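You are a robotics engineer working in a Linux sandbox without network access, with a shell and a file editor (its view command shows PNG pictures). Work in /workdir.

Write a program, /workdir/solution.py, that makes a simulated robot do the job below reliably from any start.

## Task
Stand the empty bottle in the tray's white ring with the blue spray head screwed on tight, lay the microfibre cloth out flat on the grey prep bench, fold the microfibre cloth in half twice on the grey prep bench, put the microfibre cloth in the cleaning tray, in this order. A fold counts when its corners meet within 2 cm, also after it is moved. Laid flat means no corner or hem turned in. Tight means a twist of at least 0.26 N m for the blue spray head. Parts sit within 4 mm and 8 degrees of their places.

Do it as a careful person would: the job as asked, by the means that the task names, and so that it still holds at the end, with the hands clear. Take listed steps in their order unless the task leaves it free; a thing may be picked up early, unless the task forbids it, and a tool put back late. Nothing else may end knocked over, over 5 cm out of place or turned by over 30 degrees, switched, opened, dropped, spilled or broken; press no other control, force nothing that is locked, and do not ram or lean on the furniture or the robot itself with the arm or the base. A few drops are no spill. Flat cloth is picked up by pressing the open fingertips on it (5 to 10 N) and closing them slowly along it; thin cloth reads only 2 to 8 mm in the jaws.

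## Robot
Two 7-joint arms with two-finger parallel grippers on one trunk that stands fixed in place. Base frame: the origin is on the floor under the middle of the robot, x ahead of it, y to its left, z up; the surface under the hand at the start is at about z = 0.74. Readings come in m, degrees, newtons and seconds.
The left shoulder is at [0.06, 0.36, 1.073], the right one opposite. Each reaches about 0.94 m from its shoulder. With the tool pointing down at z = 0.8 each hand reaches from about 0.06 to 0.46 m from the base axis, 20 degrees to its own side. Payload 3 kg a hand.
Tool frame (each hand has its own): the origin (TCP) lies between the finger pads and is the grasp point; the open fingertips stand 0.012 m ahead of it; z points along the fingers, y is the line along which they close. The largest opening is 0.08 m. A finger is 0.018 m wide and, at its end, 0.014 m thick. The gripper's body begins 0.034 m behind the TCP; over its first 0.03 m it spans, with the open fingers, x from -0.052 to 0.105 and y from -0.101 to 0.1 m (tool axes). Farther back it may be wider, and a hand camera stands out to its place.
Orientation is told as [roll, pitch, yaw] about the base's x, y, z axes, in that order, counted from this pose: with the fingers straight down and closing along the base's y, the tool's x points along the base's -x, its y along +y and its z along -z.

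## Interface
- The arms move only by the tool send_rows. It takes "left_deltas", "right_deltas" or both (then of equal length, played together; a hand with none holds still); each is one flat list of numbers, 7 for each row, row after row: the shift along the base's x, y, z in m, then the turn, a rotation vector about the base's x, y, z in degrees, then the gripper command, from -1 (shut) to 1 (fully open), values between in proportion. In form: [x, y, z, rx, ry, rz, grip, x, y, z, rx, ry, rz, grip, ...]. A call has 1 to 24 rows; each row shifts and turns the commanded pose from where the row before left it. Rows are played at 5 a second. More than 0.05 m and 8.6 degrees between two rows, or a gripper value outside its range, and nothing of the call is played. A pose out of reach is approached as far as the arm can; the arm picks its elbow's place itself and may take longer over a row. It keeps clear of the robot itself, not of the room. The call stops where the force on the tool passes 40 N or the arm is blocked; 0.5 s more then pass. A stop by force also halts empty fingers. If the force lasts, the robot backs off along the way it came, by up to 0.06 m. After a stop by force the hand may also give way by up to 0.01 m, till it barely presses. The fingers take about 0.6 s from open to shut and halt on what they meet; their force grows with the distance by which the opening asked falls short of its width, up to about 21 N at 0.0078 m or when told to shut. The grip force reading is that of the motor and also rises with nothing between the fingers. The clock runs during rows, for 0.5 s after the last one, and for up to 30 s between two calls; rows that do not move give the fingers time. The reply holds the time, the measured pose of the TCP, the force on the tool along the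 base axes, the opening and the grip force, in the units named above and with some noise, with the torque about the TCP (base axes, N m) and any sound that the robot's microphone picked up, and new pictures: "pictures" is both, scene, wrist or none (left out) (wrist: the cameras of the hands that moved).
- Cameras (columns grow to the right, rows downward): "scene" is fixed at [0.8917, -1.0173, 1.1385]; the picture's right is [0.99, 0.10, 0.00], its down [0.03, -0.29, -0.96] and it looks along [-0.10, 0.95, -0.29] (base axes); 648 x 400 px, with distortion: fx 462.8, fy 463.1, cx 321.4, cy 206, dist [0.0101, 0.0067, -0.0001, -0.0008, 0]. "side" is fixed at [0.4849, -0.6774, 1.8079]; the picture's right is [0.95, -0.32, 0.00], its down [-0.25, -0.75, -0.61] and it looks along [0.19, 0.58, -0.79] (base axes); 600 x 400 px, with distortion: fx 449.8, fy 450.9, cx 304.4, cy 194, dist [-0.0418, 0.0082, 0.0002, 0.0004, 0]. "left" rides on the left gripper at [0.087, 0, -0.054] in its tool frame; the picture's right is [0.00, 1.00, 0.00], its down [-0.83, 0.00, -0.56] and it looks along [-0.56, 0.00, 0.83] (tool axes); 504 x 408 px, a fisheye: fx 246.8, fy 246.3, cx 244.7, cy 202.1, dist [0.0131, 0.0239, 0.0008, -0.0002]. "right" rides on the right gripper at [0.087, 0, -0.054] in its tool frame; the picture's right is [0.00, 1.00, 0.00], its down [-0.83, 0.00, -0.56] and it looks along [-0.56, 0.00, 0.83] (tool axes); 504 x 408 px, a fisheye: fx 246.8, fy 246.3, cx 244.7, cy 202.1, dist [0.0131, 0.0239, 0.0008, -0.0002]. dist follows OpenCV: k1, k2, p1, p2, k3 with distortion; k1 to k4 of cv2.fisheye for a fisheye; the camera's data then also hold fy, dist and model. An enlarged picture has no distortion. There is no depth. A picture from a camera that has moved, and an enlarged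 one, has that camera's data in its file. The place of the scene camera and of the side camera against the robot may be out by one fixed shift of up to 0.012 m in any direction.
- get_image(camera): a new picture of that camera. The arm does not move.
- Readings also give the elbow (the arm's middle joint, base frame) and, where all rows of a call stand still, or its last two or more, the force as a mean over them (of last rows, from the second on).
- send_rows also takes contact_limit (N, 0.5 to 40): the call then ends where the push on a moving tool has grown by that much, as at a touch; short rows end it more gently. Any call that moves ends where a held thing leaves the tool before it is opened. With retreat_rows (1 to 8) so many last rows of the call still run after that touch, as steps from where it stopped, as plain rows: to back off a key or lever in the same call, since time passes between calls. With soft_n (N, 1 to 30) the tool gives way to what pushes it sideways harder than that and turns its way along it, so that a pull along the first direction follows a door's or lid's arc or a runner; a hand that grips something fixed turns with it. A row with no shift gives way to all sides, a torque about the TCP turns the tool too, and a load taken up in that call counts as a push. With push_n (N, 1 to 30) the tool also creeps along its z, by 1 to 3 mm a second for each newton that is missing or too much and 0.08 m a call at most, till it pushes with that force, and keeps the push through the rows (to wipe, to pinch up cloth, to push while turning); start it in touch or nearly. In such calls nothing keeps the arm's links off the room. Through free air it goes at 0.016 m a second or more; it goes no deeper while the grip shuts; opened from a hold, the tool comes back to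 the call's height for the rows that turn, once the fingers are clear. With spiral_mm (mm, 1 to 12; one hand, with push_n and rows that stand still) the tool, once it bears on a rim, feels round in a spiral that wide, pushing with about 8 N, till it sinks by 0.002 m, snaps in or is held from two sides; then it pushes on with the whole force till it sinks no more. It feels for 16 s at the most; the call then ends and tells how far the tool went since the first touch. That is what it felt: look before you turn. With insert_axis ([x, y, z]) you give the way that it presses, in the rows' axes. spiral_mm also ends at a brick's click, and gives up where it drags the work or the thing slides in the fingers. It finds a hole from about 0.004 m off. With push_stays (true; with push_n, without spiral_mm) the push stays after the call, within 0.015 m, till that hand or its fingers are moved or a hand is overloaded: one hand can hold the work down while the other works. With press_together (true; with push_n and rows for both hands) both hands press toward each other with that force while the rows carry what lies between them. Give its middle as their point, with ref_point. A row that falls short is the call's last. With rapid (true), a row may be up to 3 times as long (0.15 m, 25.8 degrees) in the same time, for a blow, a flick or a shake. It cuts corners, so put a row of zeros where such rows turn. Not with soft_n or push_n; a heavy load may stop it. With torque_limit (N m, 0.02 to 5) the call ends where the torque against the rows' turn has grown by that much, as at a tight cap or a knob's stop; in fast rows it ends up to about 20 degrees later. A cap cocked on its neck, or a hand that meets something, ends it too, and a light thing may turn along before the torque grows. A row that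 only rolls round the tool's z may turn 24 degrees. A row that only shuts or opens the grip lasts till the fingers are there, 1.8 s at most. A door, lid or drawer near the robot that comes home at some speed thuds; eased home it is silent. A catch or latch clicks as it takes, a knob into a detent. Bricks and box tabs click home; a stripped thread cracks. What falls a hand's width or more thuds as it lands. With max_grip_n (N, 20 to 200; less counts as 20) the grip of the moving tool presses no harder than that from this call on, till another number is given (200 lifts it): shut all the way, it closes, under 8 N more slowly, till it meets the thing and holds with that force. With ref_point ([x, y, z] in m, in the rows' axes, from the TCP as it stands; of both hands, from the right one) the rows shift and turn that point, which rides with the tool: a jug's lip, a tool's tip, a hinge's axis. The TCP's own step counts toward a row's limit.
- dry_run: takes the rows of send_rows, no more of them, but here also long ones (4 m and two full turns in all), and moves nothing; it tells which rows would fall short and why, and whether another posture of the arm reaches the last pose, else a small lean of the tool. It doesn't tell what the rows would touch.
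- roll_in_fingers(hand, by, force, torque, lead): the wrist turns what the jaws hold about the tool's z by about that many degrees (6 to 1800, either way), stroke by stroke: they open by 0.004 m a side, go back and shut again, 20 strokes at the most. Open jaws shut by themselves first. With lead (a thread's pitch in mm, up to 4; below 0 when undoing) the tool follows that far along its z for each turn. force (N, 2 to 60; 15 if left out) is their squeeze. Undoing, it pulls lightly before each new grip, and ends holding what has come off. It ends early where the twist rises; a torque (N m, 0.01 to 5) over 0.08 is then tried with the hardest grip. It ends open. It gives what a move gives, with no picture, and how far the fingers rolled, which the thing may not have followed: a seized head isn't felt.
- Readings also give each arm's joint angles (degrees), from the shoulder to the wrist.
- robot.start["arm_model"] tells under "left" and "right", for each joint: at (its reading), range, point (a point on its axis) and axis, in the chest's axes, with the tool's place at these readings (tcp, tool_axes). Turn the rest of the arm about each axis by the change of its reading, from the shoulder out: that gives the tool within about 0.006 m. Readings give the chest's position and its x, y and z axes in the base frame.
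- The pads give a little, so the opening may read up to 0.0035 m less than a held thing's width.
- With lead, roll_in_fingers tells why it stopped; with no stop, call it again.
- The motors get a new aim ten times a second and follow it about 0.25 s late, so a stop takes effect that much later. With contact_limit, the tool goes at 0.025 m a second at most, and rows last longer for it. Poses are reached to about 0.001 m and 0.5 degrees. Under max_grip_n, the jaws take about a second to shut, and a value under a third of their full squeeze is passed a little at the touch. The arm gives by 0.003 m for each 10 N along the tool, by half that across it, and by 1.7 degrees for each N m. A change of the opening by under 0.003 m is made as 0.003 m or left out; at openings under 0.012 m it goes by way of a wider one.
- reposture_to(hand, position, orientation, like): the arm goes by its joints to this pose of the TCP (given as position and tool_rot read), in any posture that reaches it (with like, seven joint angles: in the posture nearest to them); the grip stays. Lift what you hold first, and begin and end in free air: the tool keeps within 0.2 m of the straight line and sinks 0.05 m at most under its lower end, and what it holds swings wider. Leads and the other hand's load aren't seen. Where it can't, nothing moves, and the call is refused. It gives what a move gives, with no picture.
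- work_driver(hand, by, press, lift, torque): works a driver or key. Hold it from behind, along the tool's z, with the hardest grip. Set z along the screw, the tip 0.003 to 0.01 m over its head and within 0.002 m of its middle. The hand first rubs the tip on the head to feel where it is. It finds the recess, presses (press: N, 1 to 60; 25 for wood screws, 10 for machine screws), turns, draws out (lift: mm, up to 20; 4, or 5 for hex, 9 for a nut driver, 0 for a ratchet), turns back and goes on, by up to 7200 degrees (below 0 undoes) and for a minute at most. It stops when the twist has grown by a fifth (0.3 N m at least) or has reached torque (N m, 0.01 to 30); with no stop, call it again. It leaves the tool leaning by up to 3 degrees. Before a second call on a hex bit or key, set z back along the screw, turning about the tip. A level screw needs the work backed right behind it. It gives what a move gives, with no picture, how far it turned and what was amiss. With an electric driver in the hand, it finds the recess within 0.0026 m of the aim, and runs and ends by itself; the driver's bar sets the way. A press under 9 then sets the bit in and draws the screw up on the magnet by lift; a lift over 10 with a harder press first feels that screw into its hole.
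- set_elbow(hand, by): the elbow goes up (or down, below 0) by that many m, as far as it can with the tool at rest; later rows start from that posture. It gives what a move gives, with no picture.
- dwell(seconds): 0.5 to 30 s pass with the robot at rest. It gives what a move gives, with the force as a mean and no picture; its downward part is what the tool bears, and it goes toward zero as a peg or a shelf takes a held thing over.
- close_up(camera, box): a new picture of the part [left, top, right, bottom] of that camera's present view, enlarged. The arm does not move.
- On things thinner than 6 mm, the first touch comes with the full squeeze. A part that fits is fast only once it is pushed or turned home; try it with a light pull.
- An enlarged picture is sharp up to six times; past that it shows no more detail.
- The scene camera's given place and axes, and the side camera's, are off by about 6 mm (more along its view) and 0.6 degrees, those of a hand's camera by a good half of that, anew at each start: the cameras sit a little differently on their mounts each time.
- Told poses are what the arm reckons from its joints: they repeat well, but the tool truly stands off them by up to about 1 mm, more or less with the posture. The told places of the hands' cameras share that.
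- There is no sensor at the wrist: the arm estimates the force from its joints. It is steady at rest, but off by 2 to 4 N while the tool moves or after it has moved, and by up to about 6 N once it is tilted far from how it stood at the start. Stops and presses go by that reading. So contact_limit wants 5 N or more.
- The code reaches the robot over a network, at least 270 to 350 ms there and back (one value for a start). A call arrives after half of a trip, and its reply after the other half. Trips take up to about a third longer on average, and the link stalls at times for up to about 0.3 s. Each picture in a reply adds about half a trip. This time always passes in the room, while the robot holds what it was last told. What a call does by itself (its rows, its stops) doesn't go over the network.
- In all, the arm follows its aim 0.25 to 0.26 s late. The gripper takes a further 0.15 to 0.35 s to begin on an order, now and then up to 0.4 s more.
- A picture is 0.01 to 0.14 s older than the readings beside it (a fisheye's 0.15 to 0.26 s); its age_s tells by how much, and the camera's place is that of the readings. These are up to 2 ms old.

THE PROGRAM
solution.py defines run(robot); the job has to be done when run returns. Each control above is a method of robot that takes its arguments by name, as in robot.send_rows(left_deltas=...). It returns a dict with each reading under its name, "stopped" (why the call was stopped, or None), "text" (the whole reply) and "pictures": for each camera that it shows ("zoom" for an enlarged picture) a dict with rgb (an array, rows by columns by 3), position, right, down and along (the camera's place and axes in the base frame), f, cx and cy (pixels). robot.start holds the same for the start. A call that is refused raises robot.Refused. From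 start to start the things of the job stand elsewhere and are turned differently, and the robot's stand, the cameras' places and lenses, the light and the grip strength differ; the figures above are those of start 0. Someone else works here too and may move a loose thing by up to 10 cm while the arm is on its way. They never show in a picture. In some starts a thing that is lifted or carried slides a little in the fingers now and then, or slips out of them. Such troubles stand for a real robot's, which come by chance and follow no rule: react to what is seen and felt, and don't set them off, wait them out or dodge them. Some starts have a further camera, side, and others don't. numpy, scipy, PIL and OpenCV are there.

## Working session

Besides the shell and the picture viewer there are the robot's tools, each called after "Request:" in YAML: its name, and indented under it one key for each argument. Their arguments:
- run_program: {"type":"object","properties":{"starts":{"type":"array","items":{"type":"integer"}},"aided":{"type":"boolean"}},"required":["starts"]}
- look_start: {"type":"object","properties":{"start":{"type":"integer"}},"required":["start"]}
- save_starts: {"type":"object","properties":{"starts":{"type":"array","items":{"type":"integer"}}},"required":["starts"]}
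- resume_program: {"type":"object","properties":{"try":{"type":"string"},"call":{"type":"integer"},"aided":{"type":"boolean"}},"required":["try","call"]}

Start 0 reads:
time: 0.0
left_position: [0.6046, 0.3205, 1.1802]
left_tool_rot: [0.2, -0.1, -0.1]
left_contact_force: [0.0, 0.0, 0.0]
left_torque: [0.0, 0.0, 0.0]
left_width: 0.0799
left_grip_force: 0.1
left_joint angles: [4.3, -3.1, 0.0, 106.1, -0.2, 76.9, 4.2]
left_elbow: [0.1252, 0.3549, 1.3931]
right_position: [0.4765, -0.2447, 1.1701]
right_tool_rot: [0.1, -0.1, -0.1]
right_contact_force: [0.0, 0.0, 0.0]
right_torque: [0.0, 0.0, 0.0]
right_width: 0.0799
right_grip_force: 0.1
right_joint angles: [6.2, -23.4, 7.8, 128.1, 3.2, 75.1, 12.7]
right_elbow: [0.0078, -0.3539, 1.3951]
chest position: [-0.0, -0.0002, 1.073]
chest axes: [[1.0, 0.0004, 0.0], [-0.0004, 1.0, 0.0], [0.0, 0.0, 1.0]]
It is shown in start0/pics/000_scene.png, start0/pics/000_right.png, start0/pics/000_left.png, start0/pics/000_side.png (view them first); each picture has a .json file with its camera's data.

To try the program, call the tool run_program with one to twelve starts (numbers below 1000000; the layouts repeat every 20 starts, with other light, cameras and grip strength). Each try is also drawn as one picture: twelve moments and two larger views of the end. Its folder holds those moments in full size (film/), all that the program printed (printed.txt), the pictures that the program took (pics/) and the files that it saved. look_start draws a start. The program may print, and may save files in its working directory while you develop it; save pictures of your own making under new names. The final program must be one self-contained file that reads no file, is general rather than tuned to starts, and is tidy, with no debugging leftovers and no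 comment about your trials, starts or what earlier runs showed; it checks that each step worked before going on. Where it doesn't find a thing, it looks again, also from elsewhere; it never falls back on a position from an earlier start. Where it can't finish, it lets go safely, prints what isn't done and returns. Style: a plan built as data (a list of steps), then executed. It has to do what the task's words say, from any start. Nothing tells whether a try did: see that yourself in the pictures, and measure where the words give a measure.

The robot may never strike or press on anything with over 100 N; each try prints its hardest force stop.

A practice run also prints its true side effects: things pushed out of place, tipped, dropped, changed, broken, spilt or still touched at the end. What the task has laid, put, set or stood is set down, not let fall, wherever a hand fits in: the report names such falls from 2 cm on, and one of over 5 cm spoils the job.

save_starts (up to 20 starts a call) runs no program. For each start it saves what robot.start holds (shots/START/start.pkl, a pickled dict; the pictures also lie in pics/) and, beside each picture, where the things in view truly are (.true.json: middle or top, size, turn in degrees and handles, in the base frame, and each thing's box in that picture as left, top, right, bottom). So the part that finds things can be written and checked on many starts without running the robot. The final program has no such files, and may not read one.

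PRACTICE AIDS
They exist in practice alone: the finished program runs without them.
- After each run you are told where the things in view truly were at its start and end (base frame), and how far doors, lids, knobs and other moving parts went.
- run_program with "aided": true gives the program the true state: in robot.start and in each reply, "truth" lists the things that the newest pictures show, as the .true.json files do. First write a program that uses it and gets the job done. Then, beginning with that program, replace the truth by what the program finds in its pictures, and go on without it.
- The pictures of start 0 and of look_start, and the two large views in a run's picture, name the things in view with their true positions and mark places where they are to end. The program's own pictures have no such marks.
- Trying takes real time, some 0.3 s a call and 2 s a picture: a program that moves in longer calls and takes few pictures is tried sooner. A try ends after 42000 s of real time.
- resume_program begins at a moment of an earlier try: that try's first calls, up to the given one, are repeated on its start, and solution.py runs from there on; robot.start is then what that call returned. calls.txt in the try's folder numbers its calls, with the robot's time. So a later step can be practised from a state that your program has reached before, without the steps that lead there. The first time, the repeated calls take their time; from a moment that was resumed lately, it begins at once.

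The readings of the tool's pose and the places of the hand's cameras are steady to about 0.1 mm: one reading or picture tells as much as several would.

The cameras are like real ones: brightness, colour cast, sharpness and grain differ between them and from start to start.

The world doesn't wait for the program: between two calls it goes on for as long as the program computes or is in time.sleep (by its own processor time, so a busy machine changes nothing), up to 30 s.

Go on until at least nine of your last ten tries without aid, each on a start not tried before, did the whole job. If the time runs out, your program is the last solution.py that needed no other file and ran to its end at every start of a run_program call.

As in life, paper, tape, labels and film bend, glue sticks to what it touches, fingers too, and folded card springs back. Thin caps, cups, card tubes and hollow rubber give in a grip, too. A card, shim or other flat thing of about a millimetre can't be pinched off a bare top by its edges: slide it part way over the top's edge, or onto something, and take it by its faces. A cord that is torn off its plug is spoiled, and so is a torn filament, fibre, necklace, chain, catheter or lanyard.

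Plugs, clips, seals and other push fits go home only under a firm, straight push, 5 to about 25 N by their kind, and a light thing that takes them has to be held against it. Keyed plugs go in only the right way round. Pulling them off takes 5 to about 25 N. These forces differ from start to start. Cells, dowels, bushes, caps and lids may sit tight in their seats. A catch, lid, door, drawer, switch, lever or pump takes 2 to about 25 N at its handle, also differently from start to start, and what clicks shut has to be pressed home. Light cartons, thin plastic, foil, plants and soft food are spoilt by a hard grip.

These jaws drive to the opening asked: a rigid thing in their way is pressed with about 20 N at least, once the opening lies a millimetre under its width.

```bash
cd /workdir; ls -laR . | head -50; nproc; free -g; python3 -c "import cv2, numpy, scipy, sys; print(cv2.__version__, numpy.__version__, scipy.__version__, sys.version)"; pip list 2>/dev/null
```

```text
.:
total 16
drwxr-xr-x  4 agent agent 4096 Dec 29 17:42 .
drwxr-xr-x 22 root  root  4096 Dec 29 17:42 ..
drwxr-xr-x  2 agent agent 4096 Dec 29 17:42 pics
drwxr-xr-x  3 agent agent 4096 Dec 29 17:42 start0

./pics:
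total 8
drwxr-xr-x 2 agent agent 4096 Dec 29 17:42 .
drwxr-xr-x 4 agent agent 4096 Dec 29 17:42 ..

./start0:
total 12
drwxr-xr-x 3 agent agent 4096 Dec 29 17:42 .
drwxr-xr-x 4 agent agent 4096 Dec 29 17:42 ..
drwxr-xr-x 2 agent agent 4096 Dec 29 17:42 pics

./start0/pics:
total 1180
drwxr-xr-x 2 agent agent   4096 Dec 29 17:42 .
drwxr-xr-x 3 agent agent   4096 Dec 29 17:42 ..
-rw-r--r-- 1 agent agent    271 Jan  1  1970 000_left.json
-rw-r--r-- 1 agent agent 224687 Jan  1  1970 000_left.png
-rw-r--r-- 1 agent agent    271 Jan  1  1970 000_right.json
-rw-r--r-- 1 agent agent 290735 Jan  1  1970 000_right.png
-rw-r--r-- 1 agent agent    274 Jan  1  1970 000_scene.json
-rw-r--r-- 1 agent agent 285706 Jan  1  1970 000_scene.png
-rw-r--r-- 1 agent agent    276 Jan  1  1970 000_side.json
-rw-r--r-- 1 agent agent 379083 Jan  1  1970 000_side.png
2
               total        used        free      shared  buff/cache   available
Mem:               3           0           3           0           0           3
Swap:              0           0           0
4.12.0 2.3.5 1.16.1 3.13.15 (main, Aug  5 2026, 12:25:43) [GCC 15.3.0]
```

View /workdir/start0/pics/000_scene.png

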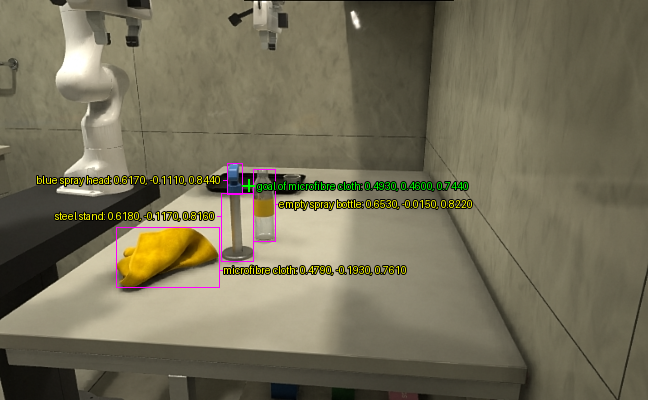

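View /workdir/start0/pics/000_side.png

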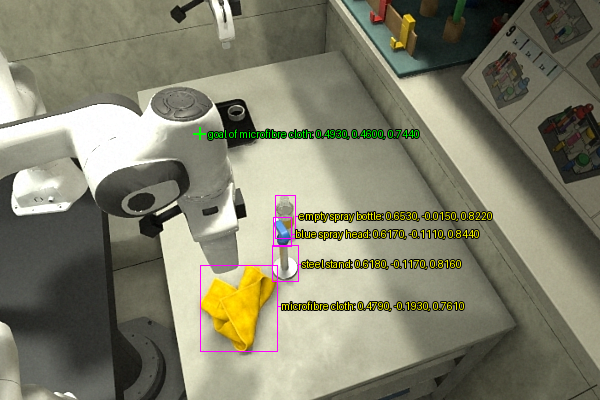

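View /workdir/start0/pics/000_left.png

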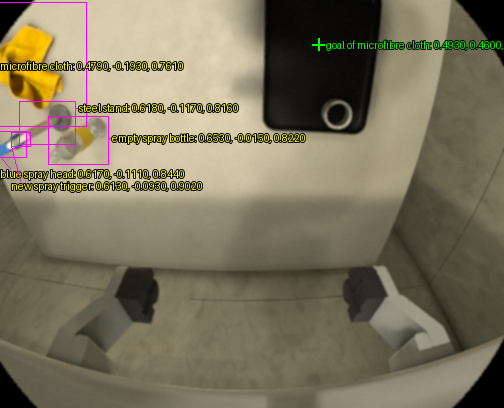

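View /workdir/start0/pics/000_right.png

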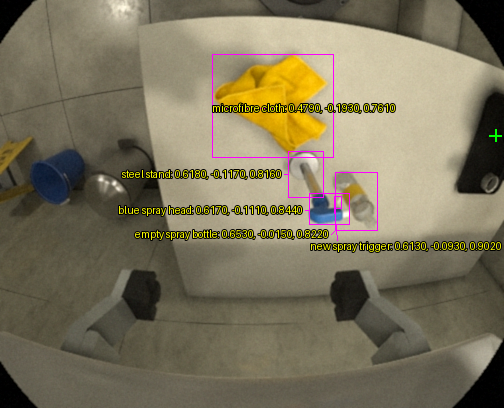

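Request:
save_starts:
  starts: [0,1,2,3,4,5,6,7,8,9,10,11,12,13,14,15,16,17,18,19]

```text
shots/0: start.pkl, pics/000_scene.true.json, pics/000_right.true.json, pics/000_left.true.json, pics/000_side.true.json
shots/1: start.pkl, pics/000_scene.true.json, pics/000_right.true.json, pics/000_left.true.json, pics/000_side.true.json
shots/2: start.pkl, pics/000_scene.true.json, pics/000_right.true.json, pics/000_left.true.json, pics/000_side.true.json
shots/3: start.pkl, pics/000_scene.true.json, pics/000_right.true.json, pics/000_left.true.json, pics/000_side.true.json
shots/4: start.pkl, pics/000_scene.true.json, pics/000_right.true.json, pics/000_left.true.json, pics/000_side.true.json
shots/5: start.pkl, pics/000_scene.true.json, pics/000_right.true.json, pics/000_left.true.json, pics/000_side.true.json
shots/6: start.pkl, pics/000_scene.true.json, pics/000_right.true.json, pics/000_left.true.json, pics/000_side.true.json
shots/7: start.pkl, pics/000_scene.true.json, pics/000_right.true.json, pics/000_left.true.json, pics/000_side.true.json
shots/8: start.pkl, pics/000_scene.true.json, pics/000_right.true.json, pics/000_left.true.json, pics/000_side.true.json
shots/9: start.pkl, pics/000_scene.true.json, pics/000_right.true.json, pics/000_left.true.json, pics/000_side.true.json
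shots/10: start.pkl, pics/000_scene.true.json, pics/000_right.true.json, pics/000_left.true.json, pics/000_side.true.json
shots/11: start.pkl, pics/000_scene.true.json, pics/000_right.true.json, pics/000_left.true.json, pics/000_side.true.json
shots/12: start.pkl, pics/000_scene.true.json, pics/000_right.true.json, pics/000_left.true.json, pics/000_side.true.json
shots/13: start.pkl, pics/000_scene.true.json, pics/000_right.true.json, pics/000_left.true.json, pics/000_side.true.json
shots/14: start.pkl, pics/000_scene.true.json, pics/000_right.true.json, pics/000_left.true.json, pics/000_side.true.json
shots/15: start.pkl, pics/000_scene.true.json, pics/000_right.true.json, pics/000_left.true.json, pics/000_side.true.json
shots/16: start.pkl, pics/000_scene.true.json, pics/000_right.true.json, pics/000_left.true.json, pics/000_side.true.json
shots/17: start.pkl, pics/000_scene.true.json, pics/000_right.true.json, pics/000_left.true.json, pics/000_side.true.json
shots/18: start.pkl, pics/000_scene.true.json, pics/000_right.true.json, pics/000_left.true.json, pics/000_side.true.json
shots/19: start.pkl, pics/000_scene.true.json, pics/000_right.true.json, pics/000_left.true.json, pics/000_side.true.json
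```

```bash
cd /workdir; cat start0/pics/*.json; echo; ls -R shots | head -60; python3 -m pip list 2>/dev/null; python3 -c "import matplotlib" ; which gcc g++ cc clang
```

```text
{"position": [0.5183, 0.3211, 1.2332], "right": [0.0008, 1.0, 0.0035], "down": [0.8253, -0.0027, 0.5646], "along": [0.5646, 0.0024, -0.8253], "f": 246.8, "cx": 244.7, "cy": 202.1, "fy": 246.3, "dist": [0.0131, 0.0239, 0.0008, -0.0002], "model": "fisheye", "age_s": 0.219}{"position": [0.3899, -0.2443, 1.2238], "right": [0.0019, 1.0, 0.0018], "down": [0.8259, -0.0027, 0.5638], "along": [0.5638, 0.0004, -0.826], "f": 246.8, "cx": 244.7, "cy": 202.1, "fy": 246.3, "dist": [0.0131, 0.0239, 0.0008, -0.0002], "model": "fisheye", "age_s": 0.214}{"position": [0.8917, -1.0173, 1.1385], "right": [0.9948, 0.102, 0.0], "down": [0.0299, -0.2917, -0.956], "along": [-0.0975, 0.951, -0.2933], "f": 462.8, "cx": 321.4, "cy": 206.0, "fy": 463.1, "dist": [0.0101, 0.0067, -0.0001, -0.0008, 0], "model": "radial", "age_s": 0.022}{"position": [0.4849, -0.6774, 1.8079], "right": [0.9484, -0.317, 0.0], "down": [-0.2502, -0.7487, -0.6138], "along": [0.1946, 0.5822, -0.7894], "f": 449.8, "cx": 304.4, "cy": 194.0, "fy": 450.9, "dist": [-0.0418, 0.0082, 0.0002, 0.0004, 0], "model": "radial", "age_s": 0.036}
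shots:
0
1
10
11
12
13
14
15
16
17
18
19
2
3
4
5
6
7
8
9

shots/0:
pics
start.pkl

shots/0/pics:
000_left.json
000_left.png
000_left.true.json
000_right.json
000_right.png
000_right.true.json
000_scene.json
000_scene.png
000_scene.true.json
000_side.json
000_side.png
000_side.true.json

shots/1:
pics
start.pkl

shots/1/pics:
000_left.json
000_left.png
000_left.true.json
000_right.json
000_right.png
000_right.true.json
000_scene.json
000_scene.png
000_scene.true.json
000_side.json
000_side.png
000_side.true.json

shots/10:
picsTraceback (most recent call last):
  File "<string>", line 1, in <module>
    import matplotlib
ModuleNotFoundError: No module named 'matplotlib'
which: no gcc in (/usr/local/sbin:/usr/local/bin:/usr/sbin:/usr/bin:/sbin:/bin)
which: no g++ in (/usr/local/sbin:/usr/local/bin:/usr/sbin:/usr/bin:/sbin:/bin)
which: no cc in (/usr/local/sbin:/usr/local/bin:/usr/sbin:/usr/bin:/sbin:/bin)
which: no clang in (/usr/local/sbin:/usr/local/bin:/usr/sbin:/usr/bin:/sbin:/bin)
```

```bash
cd /workdir; cat shots/0/pics/000_right.true.json; echo; echo; cat shots/0/pics/000_left.true.json; echo; python3 -c "
import pickle
d=pickle.load(open('shots/0/start.pkl','rb'))
for k,v in d.items():
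    if k=='pictures':
        for c,p in v.items(): print(c,{a:(b if a!='rgb' else b.shape) for a,b in p.items()})
    else: print(repr(k),v)
"
```

```text
{"time_s": 0.0, "things": [{"name": "empty spray bottle", "centre": [0.653, -0.015, 0.822], "size": [0.048, 0.047, 0.164], "yaw": -89.0, "tilt": 0, "foot_top_z": [0.74, 0.904], "box": [335, 172, 377, 230]}, {"name": "blue spray head", "centre": [0.617, -0.111, 0.844], "size": [0.064, 0.028, 0.178], "yaw": -78.0, "tilt": 0, "foot_top_z": [0.755, 0.933], "box": [309, 193, 349, 224]}, {"name": "microfibre cloth", "centre": [0.479, -0.193, 0.761], "corners": [[0.387, -0.162, 0.748], [0.463, -0.302, 0.763], [0.585, -0.148, 0.747], [0.436, -0.087, 0.747]], "top_z": 0.819, "own_corners": [[0.436, -0.087, 0.747], [0.457, -0.23, 0.742], [0.437, -0.179, 0.804], [0.558, -0.093, 0.742]], "lies_open": 0.3, "box": [212, 54, 333, 157]}, {"name": "grey prep bench", "top": [0.715, 0.15, 0.74], "size": [1.19, 0.79], "yaw": -90.0}, {"name": "kit tray", "top": [0.493, 0.46, 0.744], "size": [0.2, 0.216], "yaw": -90.0}, {"name": "new spray trigger", "centre": [0.613, -0.093, 0.902], "moves": "turns", "axis": [-0.98, -0.2, 0.0], "pivot": [0.614, -0.097, 0.919], "now": -0.0, "shut_open": [0.0, 22.0], "box": [334, 196, 341, 208]}, {"name": "steel stand", "centre": [0.618, -0.117, 0.816], "size": [0.068, 0.068, 0.152], "yaw": -78.0, "tilt": 0, "foot_top_z": [0.74, 0.892], "box": [288, 151, 323, 197]}]}

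{"time_s": 0.0, "things": [{"name": "empty spray bottle", "centre": [0.653, -0.015, 0.822], "size": [0.048, 0.047, 0.164], "yaw": -89.0, "tilt": 0, "foot_top_z": [0.74, 0.904], "box": [48, 116, 108, 164]}, {"name": "blue spray head", "centre": [0.617, -0.111, 0.844], "size": [0.064, 0.028, 0.178], "yaw": -78.0, "tilt": 0, "foot_top_z": [0.755, 0.933], "box": [-6, 131, 26, 157]}, {"name": "microfibre cloth", "centre": [0.479, -0.193, 0.761], "corners": [[0.387, -0.162, 0.748], [0.463, -0.302, 0.763], [0.585, -0.148, 0.747], [0.436, -0.087, 0.747]], "top_z": 0.819, "own_corners": [[0.436, -0.087, 0.747], [0.457, -0.23, 0.742], [0.437, -0.179, 0.804], [0.558, -0.093, 0.742]], "lies_open": 0.3, "box": [-22, 2, 86, 126]}, {"name": "grey prep bench", "top": [0.715, 0.15, 0.74], "size": [1.19, 0.79], "yaw": -90.0}, {"name": "kit tray", "top": [0.493, 0.46, 0.744], "size": [0.2, 0.216], "yaw": -90.0}, {"name": "new spray trigger", "centre": [0.613, -0.093, 0.902], "moves": "turns", "axis": [-0.98, -0.2, 0.0], "pivot": [0.614, -0.097, 0.919], "now": -0.0, "shut_open": [0.0, 22.0], "box": [11, 132, 30, 146]}, {"name": "steel stand", "centre": [0.618, -0.117, 0.816], "size": [0.068, 0.068, 0.152], "yaw": -78.0, "tilt": 0, "foot_top_z": [0.74, 0.892], "box": [19, 101, 75, 144]}]}
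'stopped' None
'text' time: 0.0
left_position: [0.6046, 0.3205, 1.1802]
left_tool_rot: [0.2, -0.1, -0.1]
left_contact_force: [0.0, 0.0, 0.0]
left_torque: [0.0, 0.0, 0.0]
left_width: 0.0799
left_grip_force: 0.1
left_joint angles: [4.3, -3.1, 0.0, 106.1, -0.2, 76.9, 4.2]
left_elbow: [0.1252, 0.3549, 1.3931]
right_position: [0.4765, -0.2447, 1.1701]
right_tool_rot: [0.1, -0.1, -0.1]
right_contact_force: [0.0, 0.0, 0.0]
right_torque: [0.0, 0.0, 0.0]
right_width: 0.0799
right_grip_force: 0.1
right_joint angles: [6.2, -23.4, 7.8, 128.1, 3.2, 75.1, 12.7]
right_elbow: [0.0078, -0.3539, 1.3951]
chest position: [-0.0, -0.0002, 1.073]
chest axes: [[1.0, 0.0004, 0.0], [-0.0004, 1.0, 0.0], [0.0, 0.0, 1.0]]
'time' 0.0
'left_position' [0.6046, 0.3205, 1.1802]
'left_tool_rot' [0.2, -0.1, -0.1]
'left_contact_force' [0.0, 0.0, 0.0]
'left_torque' [0.0, 0.0, 0.0]
'left_width' 0.0799
'left_grip_force' 0.1
'left_joint angles' [4.3, -3.1, 0.0, 106.1, -0.2, 76.9, 4.2]
'left_elbow' [0.1252, 0.3549, 1.3931]
'right_position' [0.4765, -0.2447, 1.1701]
'right_tool_rot' [0.1, -0.1, -0.1]
'right_contact_force' [0.0, 0.0, 0.0]
'right_torque' [0.0, 0.0, 0.0]
'right_width' 0.0799
'right_grip_force' 0.1
'right_joint angles' [6.2, -23.4, 7.8, 128.1, 3.2, 75.1, 12.7]
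'right_elbow' [0.0078, -0.3539, 1.3951]
'chest position' [-0.0, -0.0002, 1.073]
'chest axes' [[1.0, 0.0004, 0.0], [-0.0004, 1.0, 0.0], [0.0, 0.0, 1.0]]
scene {'position': array([ 0.8917, -1.0173,  1.1385]), 'right': array([0.9948, 0.102 , 0.    ]), 'down': array([ 0.0299, -0.2917, -0.956 ]), 'along': array([-0.0975,  0.951 , -0.2933]), 'f': 462.8, 'cx': 321.4, 'cy': 206.0, 'fy': 463.1, 'dist': array([ 0.0101,  0.0067, -0.0001, -0.0008,  0.    ]), 'model': 'radial', 'age_s': 0.022, 'rgb': (400, 648, 3)}
right {'position': array([ 0.3899, -0.2443,  1.2238]), 'right': array([0.0019, 1.    , 0.0018]), 'down': array([ 0.8259, -0.0027,  0.5638]), 'along': array([ 5.638e-01,  4.000e-04, -8.260e-01]), 'f': 246.8, 'cx': 244.7, 'cy': 202.1, 'fy': 246.3, 'dist': array([ 0.0131,  0.0239,  0.0008, -0.0002]), 'model': 'fisheye', 'age_s': 0.214, 'rgb': (408, 504, 3)}
left {'position': array([0.5183, 0.3211, 1.2332]), 'right': array([8.0e-04, 1.0e+00, 3.5e-03]), 'down': array([ 0.8253, -0.0027,  0.5646]), 'along': array([ 0.5646,  0.0024, -0.8253]), 'f': 246.8, 'cx': 244.7, 'cy': 202.1, 'fy': 246.3, 'dist': array([ 0.0131,  0.0239,  0.0008, -0.0002]), 'model': 'fisheye', 'age_s': 0.219, 'rgb': (408, 504, 3)}
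side {'position': array([ 0.4849, -0.6774,  1.8079]), 'right': array([ 0.9484, -0.317 ,  0.    ]), 'down': array([-0.2502, -0.7487, -0.6138]), 'along': array([ 0.1946,  0.5822, -0.7894]), 'f': 449.8, 'cx': 304.4, 'cy': 194.0, 'fy': 450.9, 'dist': array([-0.0418,  0.0082,  0.0002,  0.0004,  0.    ]), 'model': 'radial', 'age_s': 0.036, 'rgb': (400, 600, 3)}
'arm_model' {'left': {'at': [4.28, -3.13, -0.04, 106.14, -0.17, 76.88, 4.2], 'range': [[-164.0, 164.0], [-99.0, 99.0], [-164.0, 164.0], [6.0, 174.0], [-164.0, 164.0], [-33.0, 179.0], [-209.0, 119.0]], 'point': [[0.06, 0.36, 0.0], [0.06, 0.36, 0.0], [0.0428, 0.3613, 0.3155], [0.1249, 0.3552, 0.32], [0.5166, 0.3262, 0.314], [0.5166, 0.3262, 0.314], [0.6046, 0.3199, 0.2071]], 'axis': [[0.0, 0.0, -1.0], [0.0746, 0.9972, 0.0], [0.0544, -0.0041, -0.9985], [0.0739, 0.9973, 0.0], [-0.9717, 0.072, 0.2252], [0.0746, 0.9972, 0.0029], [-0.0022, -0.0027, 1.0]], 'slides': [False, False, False, False, False, False, False], 'tcp': [0.6048, 0.3202, 0.1071], 'tool_axes': [[-1.0, 0.0013, -0.0022], [0.0013, 1.0, 0.0027], [0.0022, 0.0027, -1.0]]}, 'right': {'at': [6.24, -23.45, 7.81, 128.07, 3.24, 75.12, 12.73], 'range': [[-164.0, 164.0], [-99.0, 99.0], [-164.0, 164.0], [6.0, 174.0], [-164.0, 164.0], [-33.0, 179.0], [-209.0, 119.0]], 'point': [[0.06, -0.36, 0.0], [0.06, -0.36, 0.0], [-0.065, -0.3737, 0.2899], [0.0083, -0.3544, 0.3224], [0.3902, -0.2643, 0.304], [0.3902, -0.2643, 0.304], [0.4762, -0.2451, 0.1972]], 'axis': [[0.0, 0.0, 1.0], [-0.1087, 0.9941, 0.0], [-0.3956, -0.0432, 0.9174], [-0.2316, 0.9713, -0.0541], [0.9436, 0.2108, -0.2553], [-0.2179, 0.976, 0.0006], [0.0014, 0.0009, -1.0]], 'slides': [False, False, False, False, False, False, False], 'tcp': [0.4764, -0.245, 0.0972], 'tool_axes': [[-1.0, 0.0025, -0.0014], [0.0025, 1.0, 0.0009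], [0.0014, 0.0009, -1.0]]}}
```

```bash
cd /workdir; mkdir -p view; python3 -c "
import pickle, numpy as np, cv2
for cam in ['right','left','scene','side']:
  for part in range(2):
    ims=[]
    for s in range(part*10,part*10+10):
        d=pickle.load(open(f'shots/{s}/start.pkl','rb'))
        im=d['pictures'][cam]['rgb'][:,:,::-1].copy()
        cv2.putText(im,str(s),(5,20),0,0.7,(0,0,255),2)
        ims.append(im)
    ims+= [np.zeros_like(ims[0])]*2
    cv2.imwrite(f'view/all_{cam}_{part}.png',np.vstack([np.hstack(ims[i*4:i*4+4]) for i in range(3)]))
"
```

```text
(no output)
```

View /workdir/view/all_right_0.png

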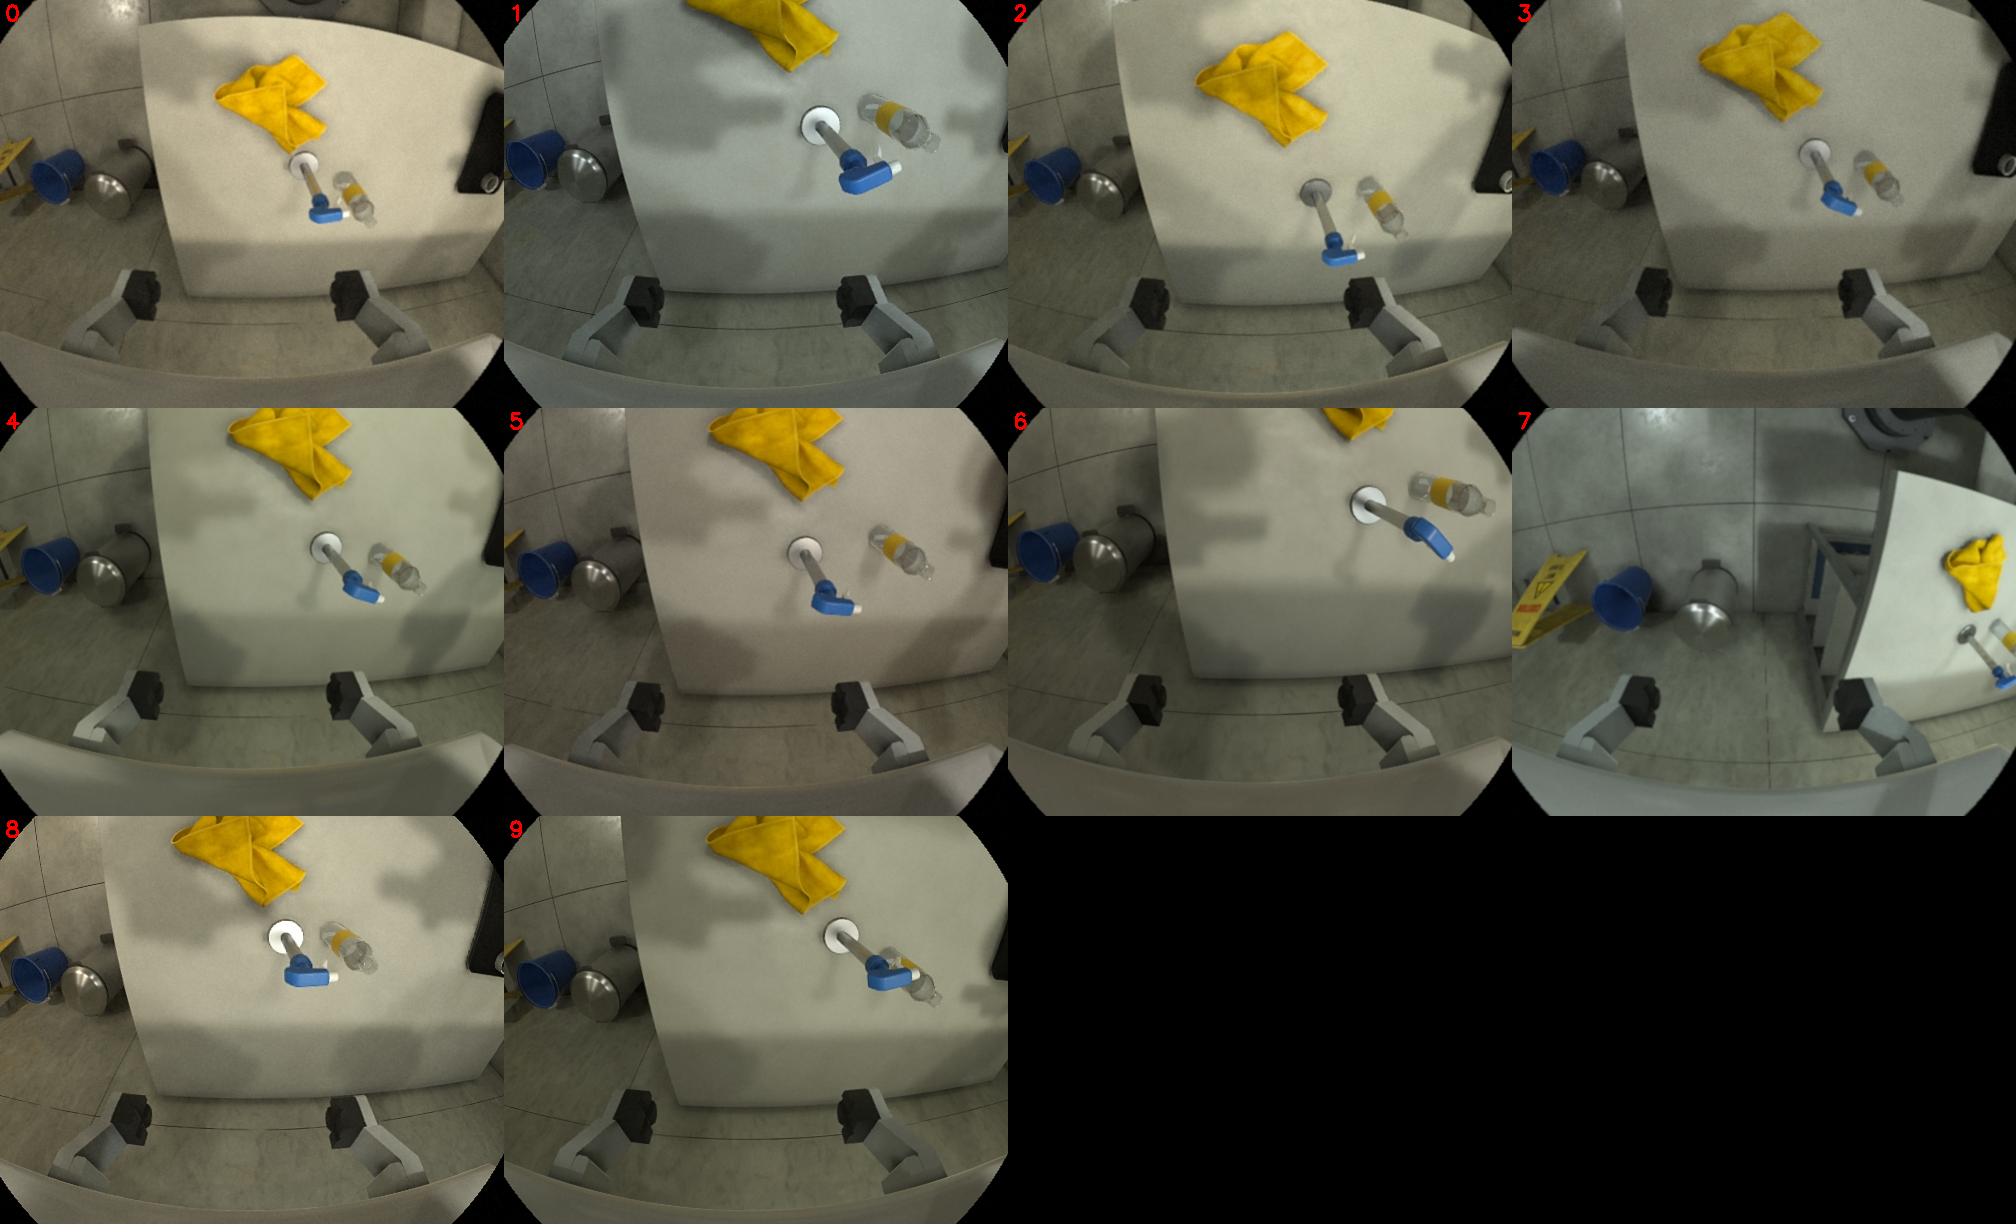

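View /workdir/view/all_right_1.png

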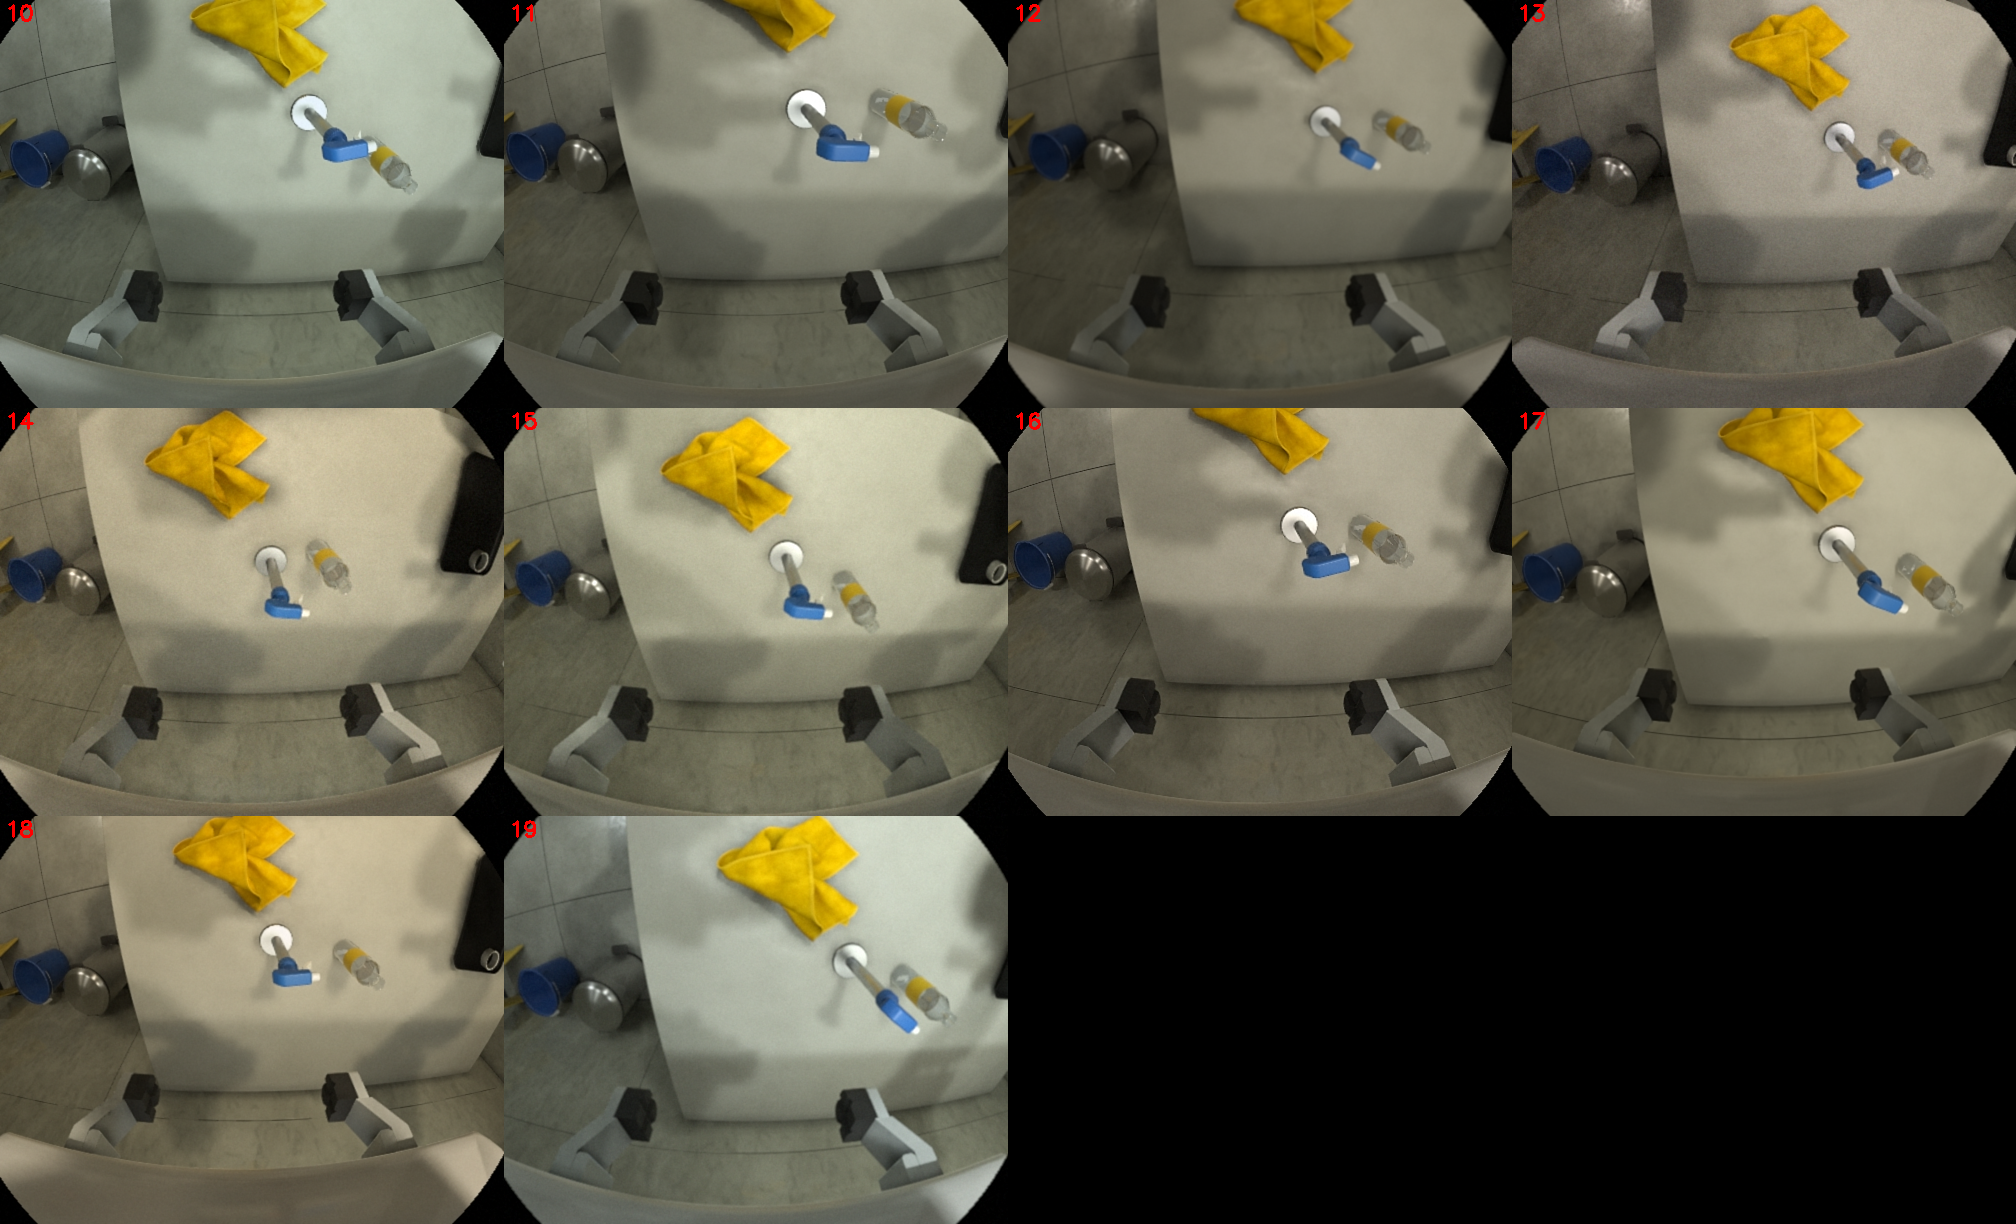

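```bash
cd /workdir; python3 -c "
import json,glob,pickle,numpy as np
for s in range(20):
    T={}
    for f in glob.glob(f'shots/{s}/pics/*.true.json'):
        for t in json.load(open(f))['things']: T[t['name']]=t
    d=pickle.load(open(f'shots/{s}/start.pkl','rb'))
    b=T['empty spray bottle'];h=T['blue spray head'];c=T['microfibre cloth'];be=T['grey prep bench'];tr=T['kit tray'];st=T['steel stand']
    print(s,'bot',b['centre'],b['size'],b['yaw'],'head',h['centre'],h['size'],h['yaw'],h['foot_top_z'],'stand',st['centre'][:2],st['foot_top_z'])
    print('   cloth',c['centre'],c['top_z'],c['lies_open'],'bench',be['top'],be['size'],be['yaw'],'tray',tr['top'],tr['size'],tr['yaw'], [k for k in T if k not in ['empty spray bottle','blue spray head','microfibre cloth','grey prep bench','kit tray','steel stand','new spray trigger']], d['chest position'],d['left_position'],d['right_position'])
"
```

```text
0 bot [0.653, -0.015, 0.822] [0.048, 0.047, 0.164] -89.0 head [0.617, -0.111, 0.844] [0.064, 0.028, 0.178] -78.0 [0.755, 0.933] stand [0.618, -0.117] [0.74, 0.892]
   cloth [0.479, -0.193, 0.761] 0.819 0.3 bench [0.715, 0.15, 0.74] [1.19, 0.79] -90.0 tray [0.493, 0.46, 0.744] [0.2, 0.216] -90.0 [] [-0.0, -0.0002, 1.073] [0.6046, 0.3205, 1.1802] [0.4765, -0.2447, 1.1701]
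1 bot [0.632, -0.006, 0.822] [0.048, 0.047, 0.164] -94.0 head [0.667, -0.089, 0.844] [0.064, 0.028, 0.178] -60.0 [0.755, 0.933] stand [0.67, -0.095] [0.74, 0.892]
   cloth [0.479, -0.193, 0.761] 0.819 0.3 bench [0.715, 0.15, 0.74] [1.19, 0.79] -90.0 tray [0.493, 0.46, 0.744] [0.2, 0.216] -90.0 [] [0.0001, -0.0, 1.0732] [0.6349, 0.2275, 1.1483] [0.6501, -0.2108, 1.0726]
2 bot [0.721, 0.084, 0.822] [0.048, 0.047, 0.164] -57.0 head [0.739, -0.025, 0.844] [0.064, 0.028, 0.178] -77.0 [0.755, 0.933] stand [0.74, -0.031] [0.74, 0.892]
   cloth [0.529, -0.143, 0.761] 0.819 0.3 bench [0.765, 0.2, 0.74] [1.19, 0.79] -90.0 tray [0.543, 0.51, 0.744] [0.2, 0.216] -90.0 ['cleaning tray'] [0.0001, 0.0001, 1.073] [0.5008, 0.2526, 1.102] [0.5611, -0.1608, 1.1143]
3 bot [0.663, 0.08, 0.822] [0.048, 0.047, 0.164] -126.0 head [0.656, -0.028, 0.844] [0.064, 0.028, 0.178] -110.0 [0.755, 0.933] stand [0.654, -0.033] [0.74, 0.892]
   cloth [0.479, -0.143, 0.761] 0.819 0.3 bench [0.715, 0.2, 0.74] [1.19, 0.79] -90.0 tray [0.493, 0.51, 0.744] [0.2, 0.216] -90.0 ['cleaning tray'] [0.0, -0.0, 1.0729] [0.5168, 0.3502, 1.1499] [0.5515, -0.1513, 1.1465]
4 bot [0.633, 0.015, 0.822] [0.048, 0.047, 0.164] -91.0 head [0.632, -0.105, 0.844] [0.064, 0.028, 0.178] -104.0 [0.755, 0.933] stand [0.631, -0.11] [0.74, 0.892]
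   cloth [0.429, -0.193, 0.761] 0.819 0.3 bench [0.665, 0.15, 0.74] [1.19, 0.79] -90.0 tray [0.443, 0.46, 0.744] [0.2, 0.216] -90.0 ['cleaning tray'] [0.0, 0.0, 1.0729] [0.5137, 0.2457, 1.0863] [0.563, -0.2758, 1.144]
5 bot [0.541, 0.063, 0.822] [0.048, 0.047, 0.164] -113.0 head [0.586, -0.081, 0.844] [0.064, 0.028, 0.178] -94.0 [0.755, 0.933] stand [0.585, -0.087] [0.74, 0.892]
   cloth [0.379, -0.143, 0.761] 0.819 0.3 bench [0.615, 0.2, 0.74] [1.19, 0.79] -90.0 tray [0.393, 0.51, 0.744] [0.2, 0.216] -90.0 [] [-0.0, -0.0001, 1.073] [0.5326, 0.3041, 1.1453] [0.5139, -0.1933, 1.1177]
6 bot [0.538, -0.001, 0.822] [0.048, 0.047, 0.164] -89.0 head [0.59, -0.098, 0.844] [0.064, 0.028, 0.178] -120.0 [0.755, 0.933] stand [0.587, -0.103] [0.74, 0.892]
   cloth [0.379, -0.193, 0.761] 0.819 0.3 bench [0.615, 0.15, 0.74] [1.19, 0.79] -90.0 tray [0.393, 0.46, 0.744] [0.2, 0.216] -90.0 [] [0.0001, -0.0001, 1.0731] [0.4516, 0.1772, 1.1062] [0.6174, -0.2998, 1.0886]Traceback (most recent call last):
  File "<string>", line 8, in <module>
    b=T['empty spray bottle'];h=T['blue spray head'];c=T['microfibre cloth'];be=T['grey prep bench'];tr=T['kit tray'];st=T['steel stand']
                                                                                                                         ~^^^^^^^^^^^^^^^
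KeyError: 'steel stand'
```

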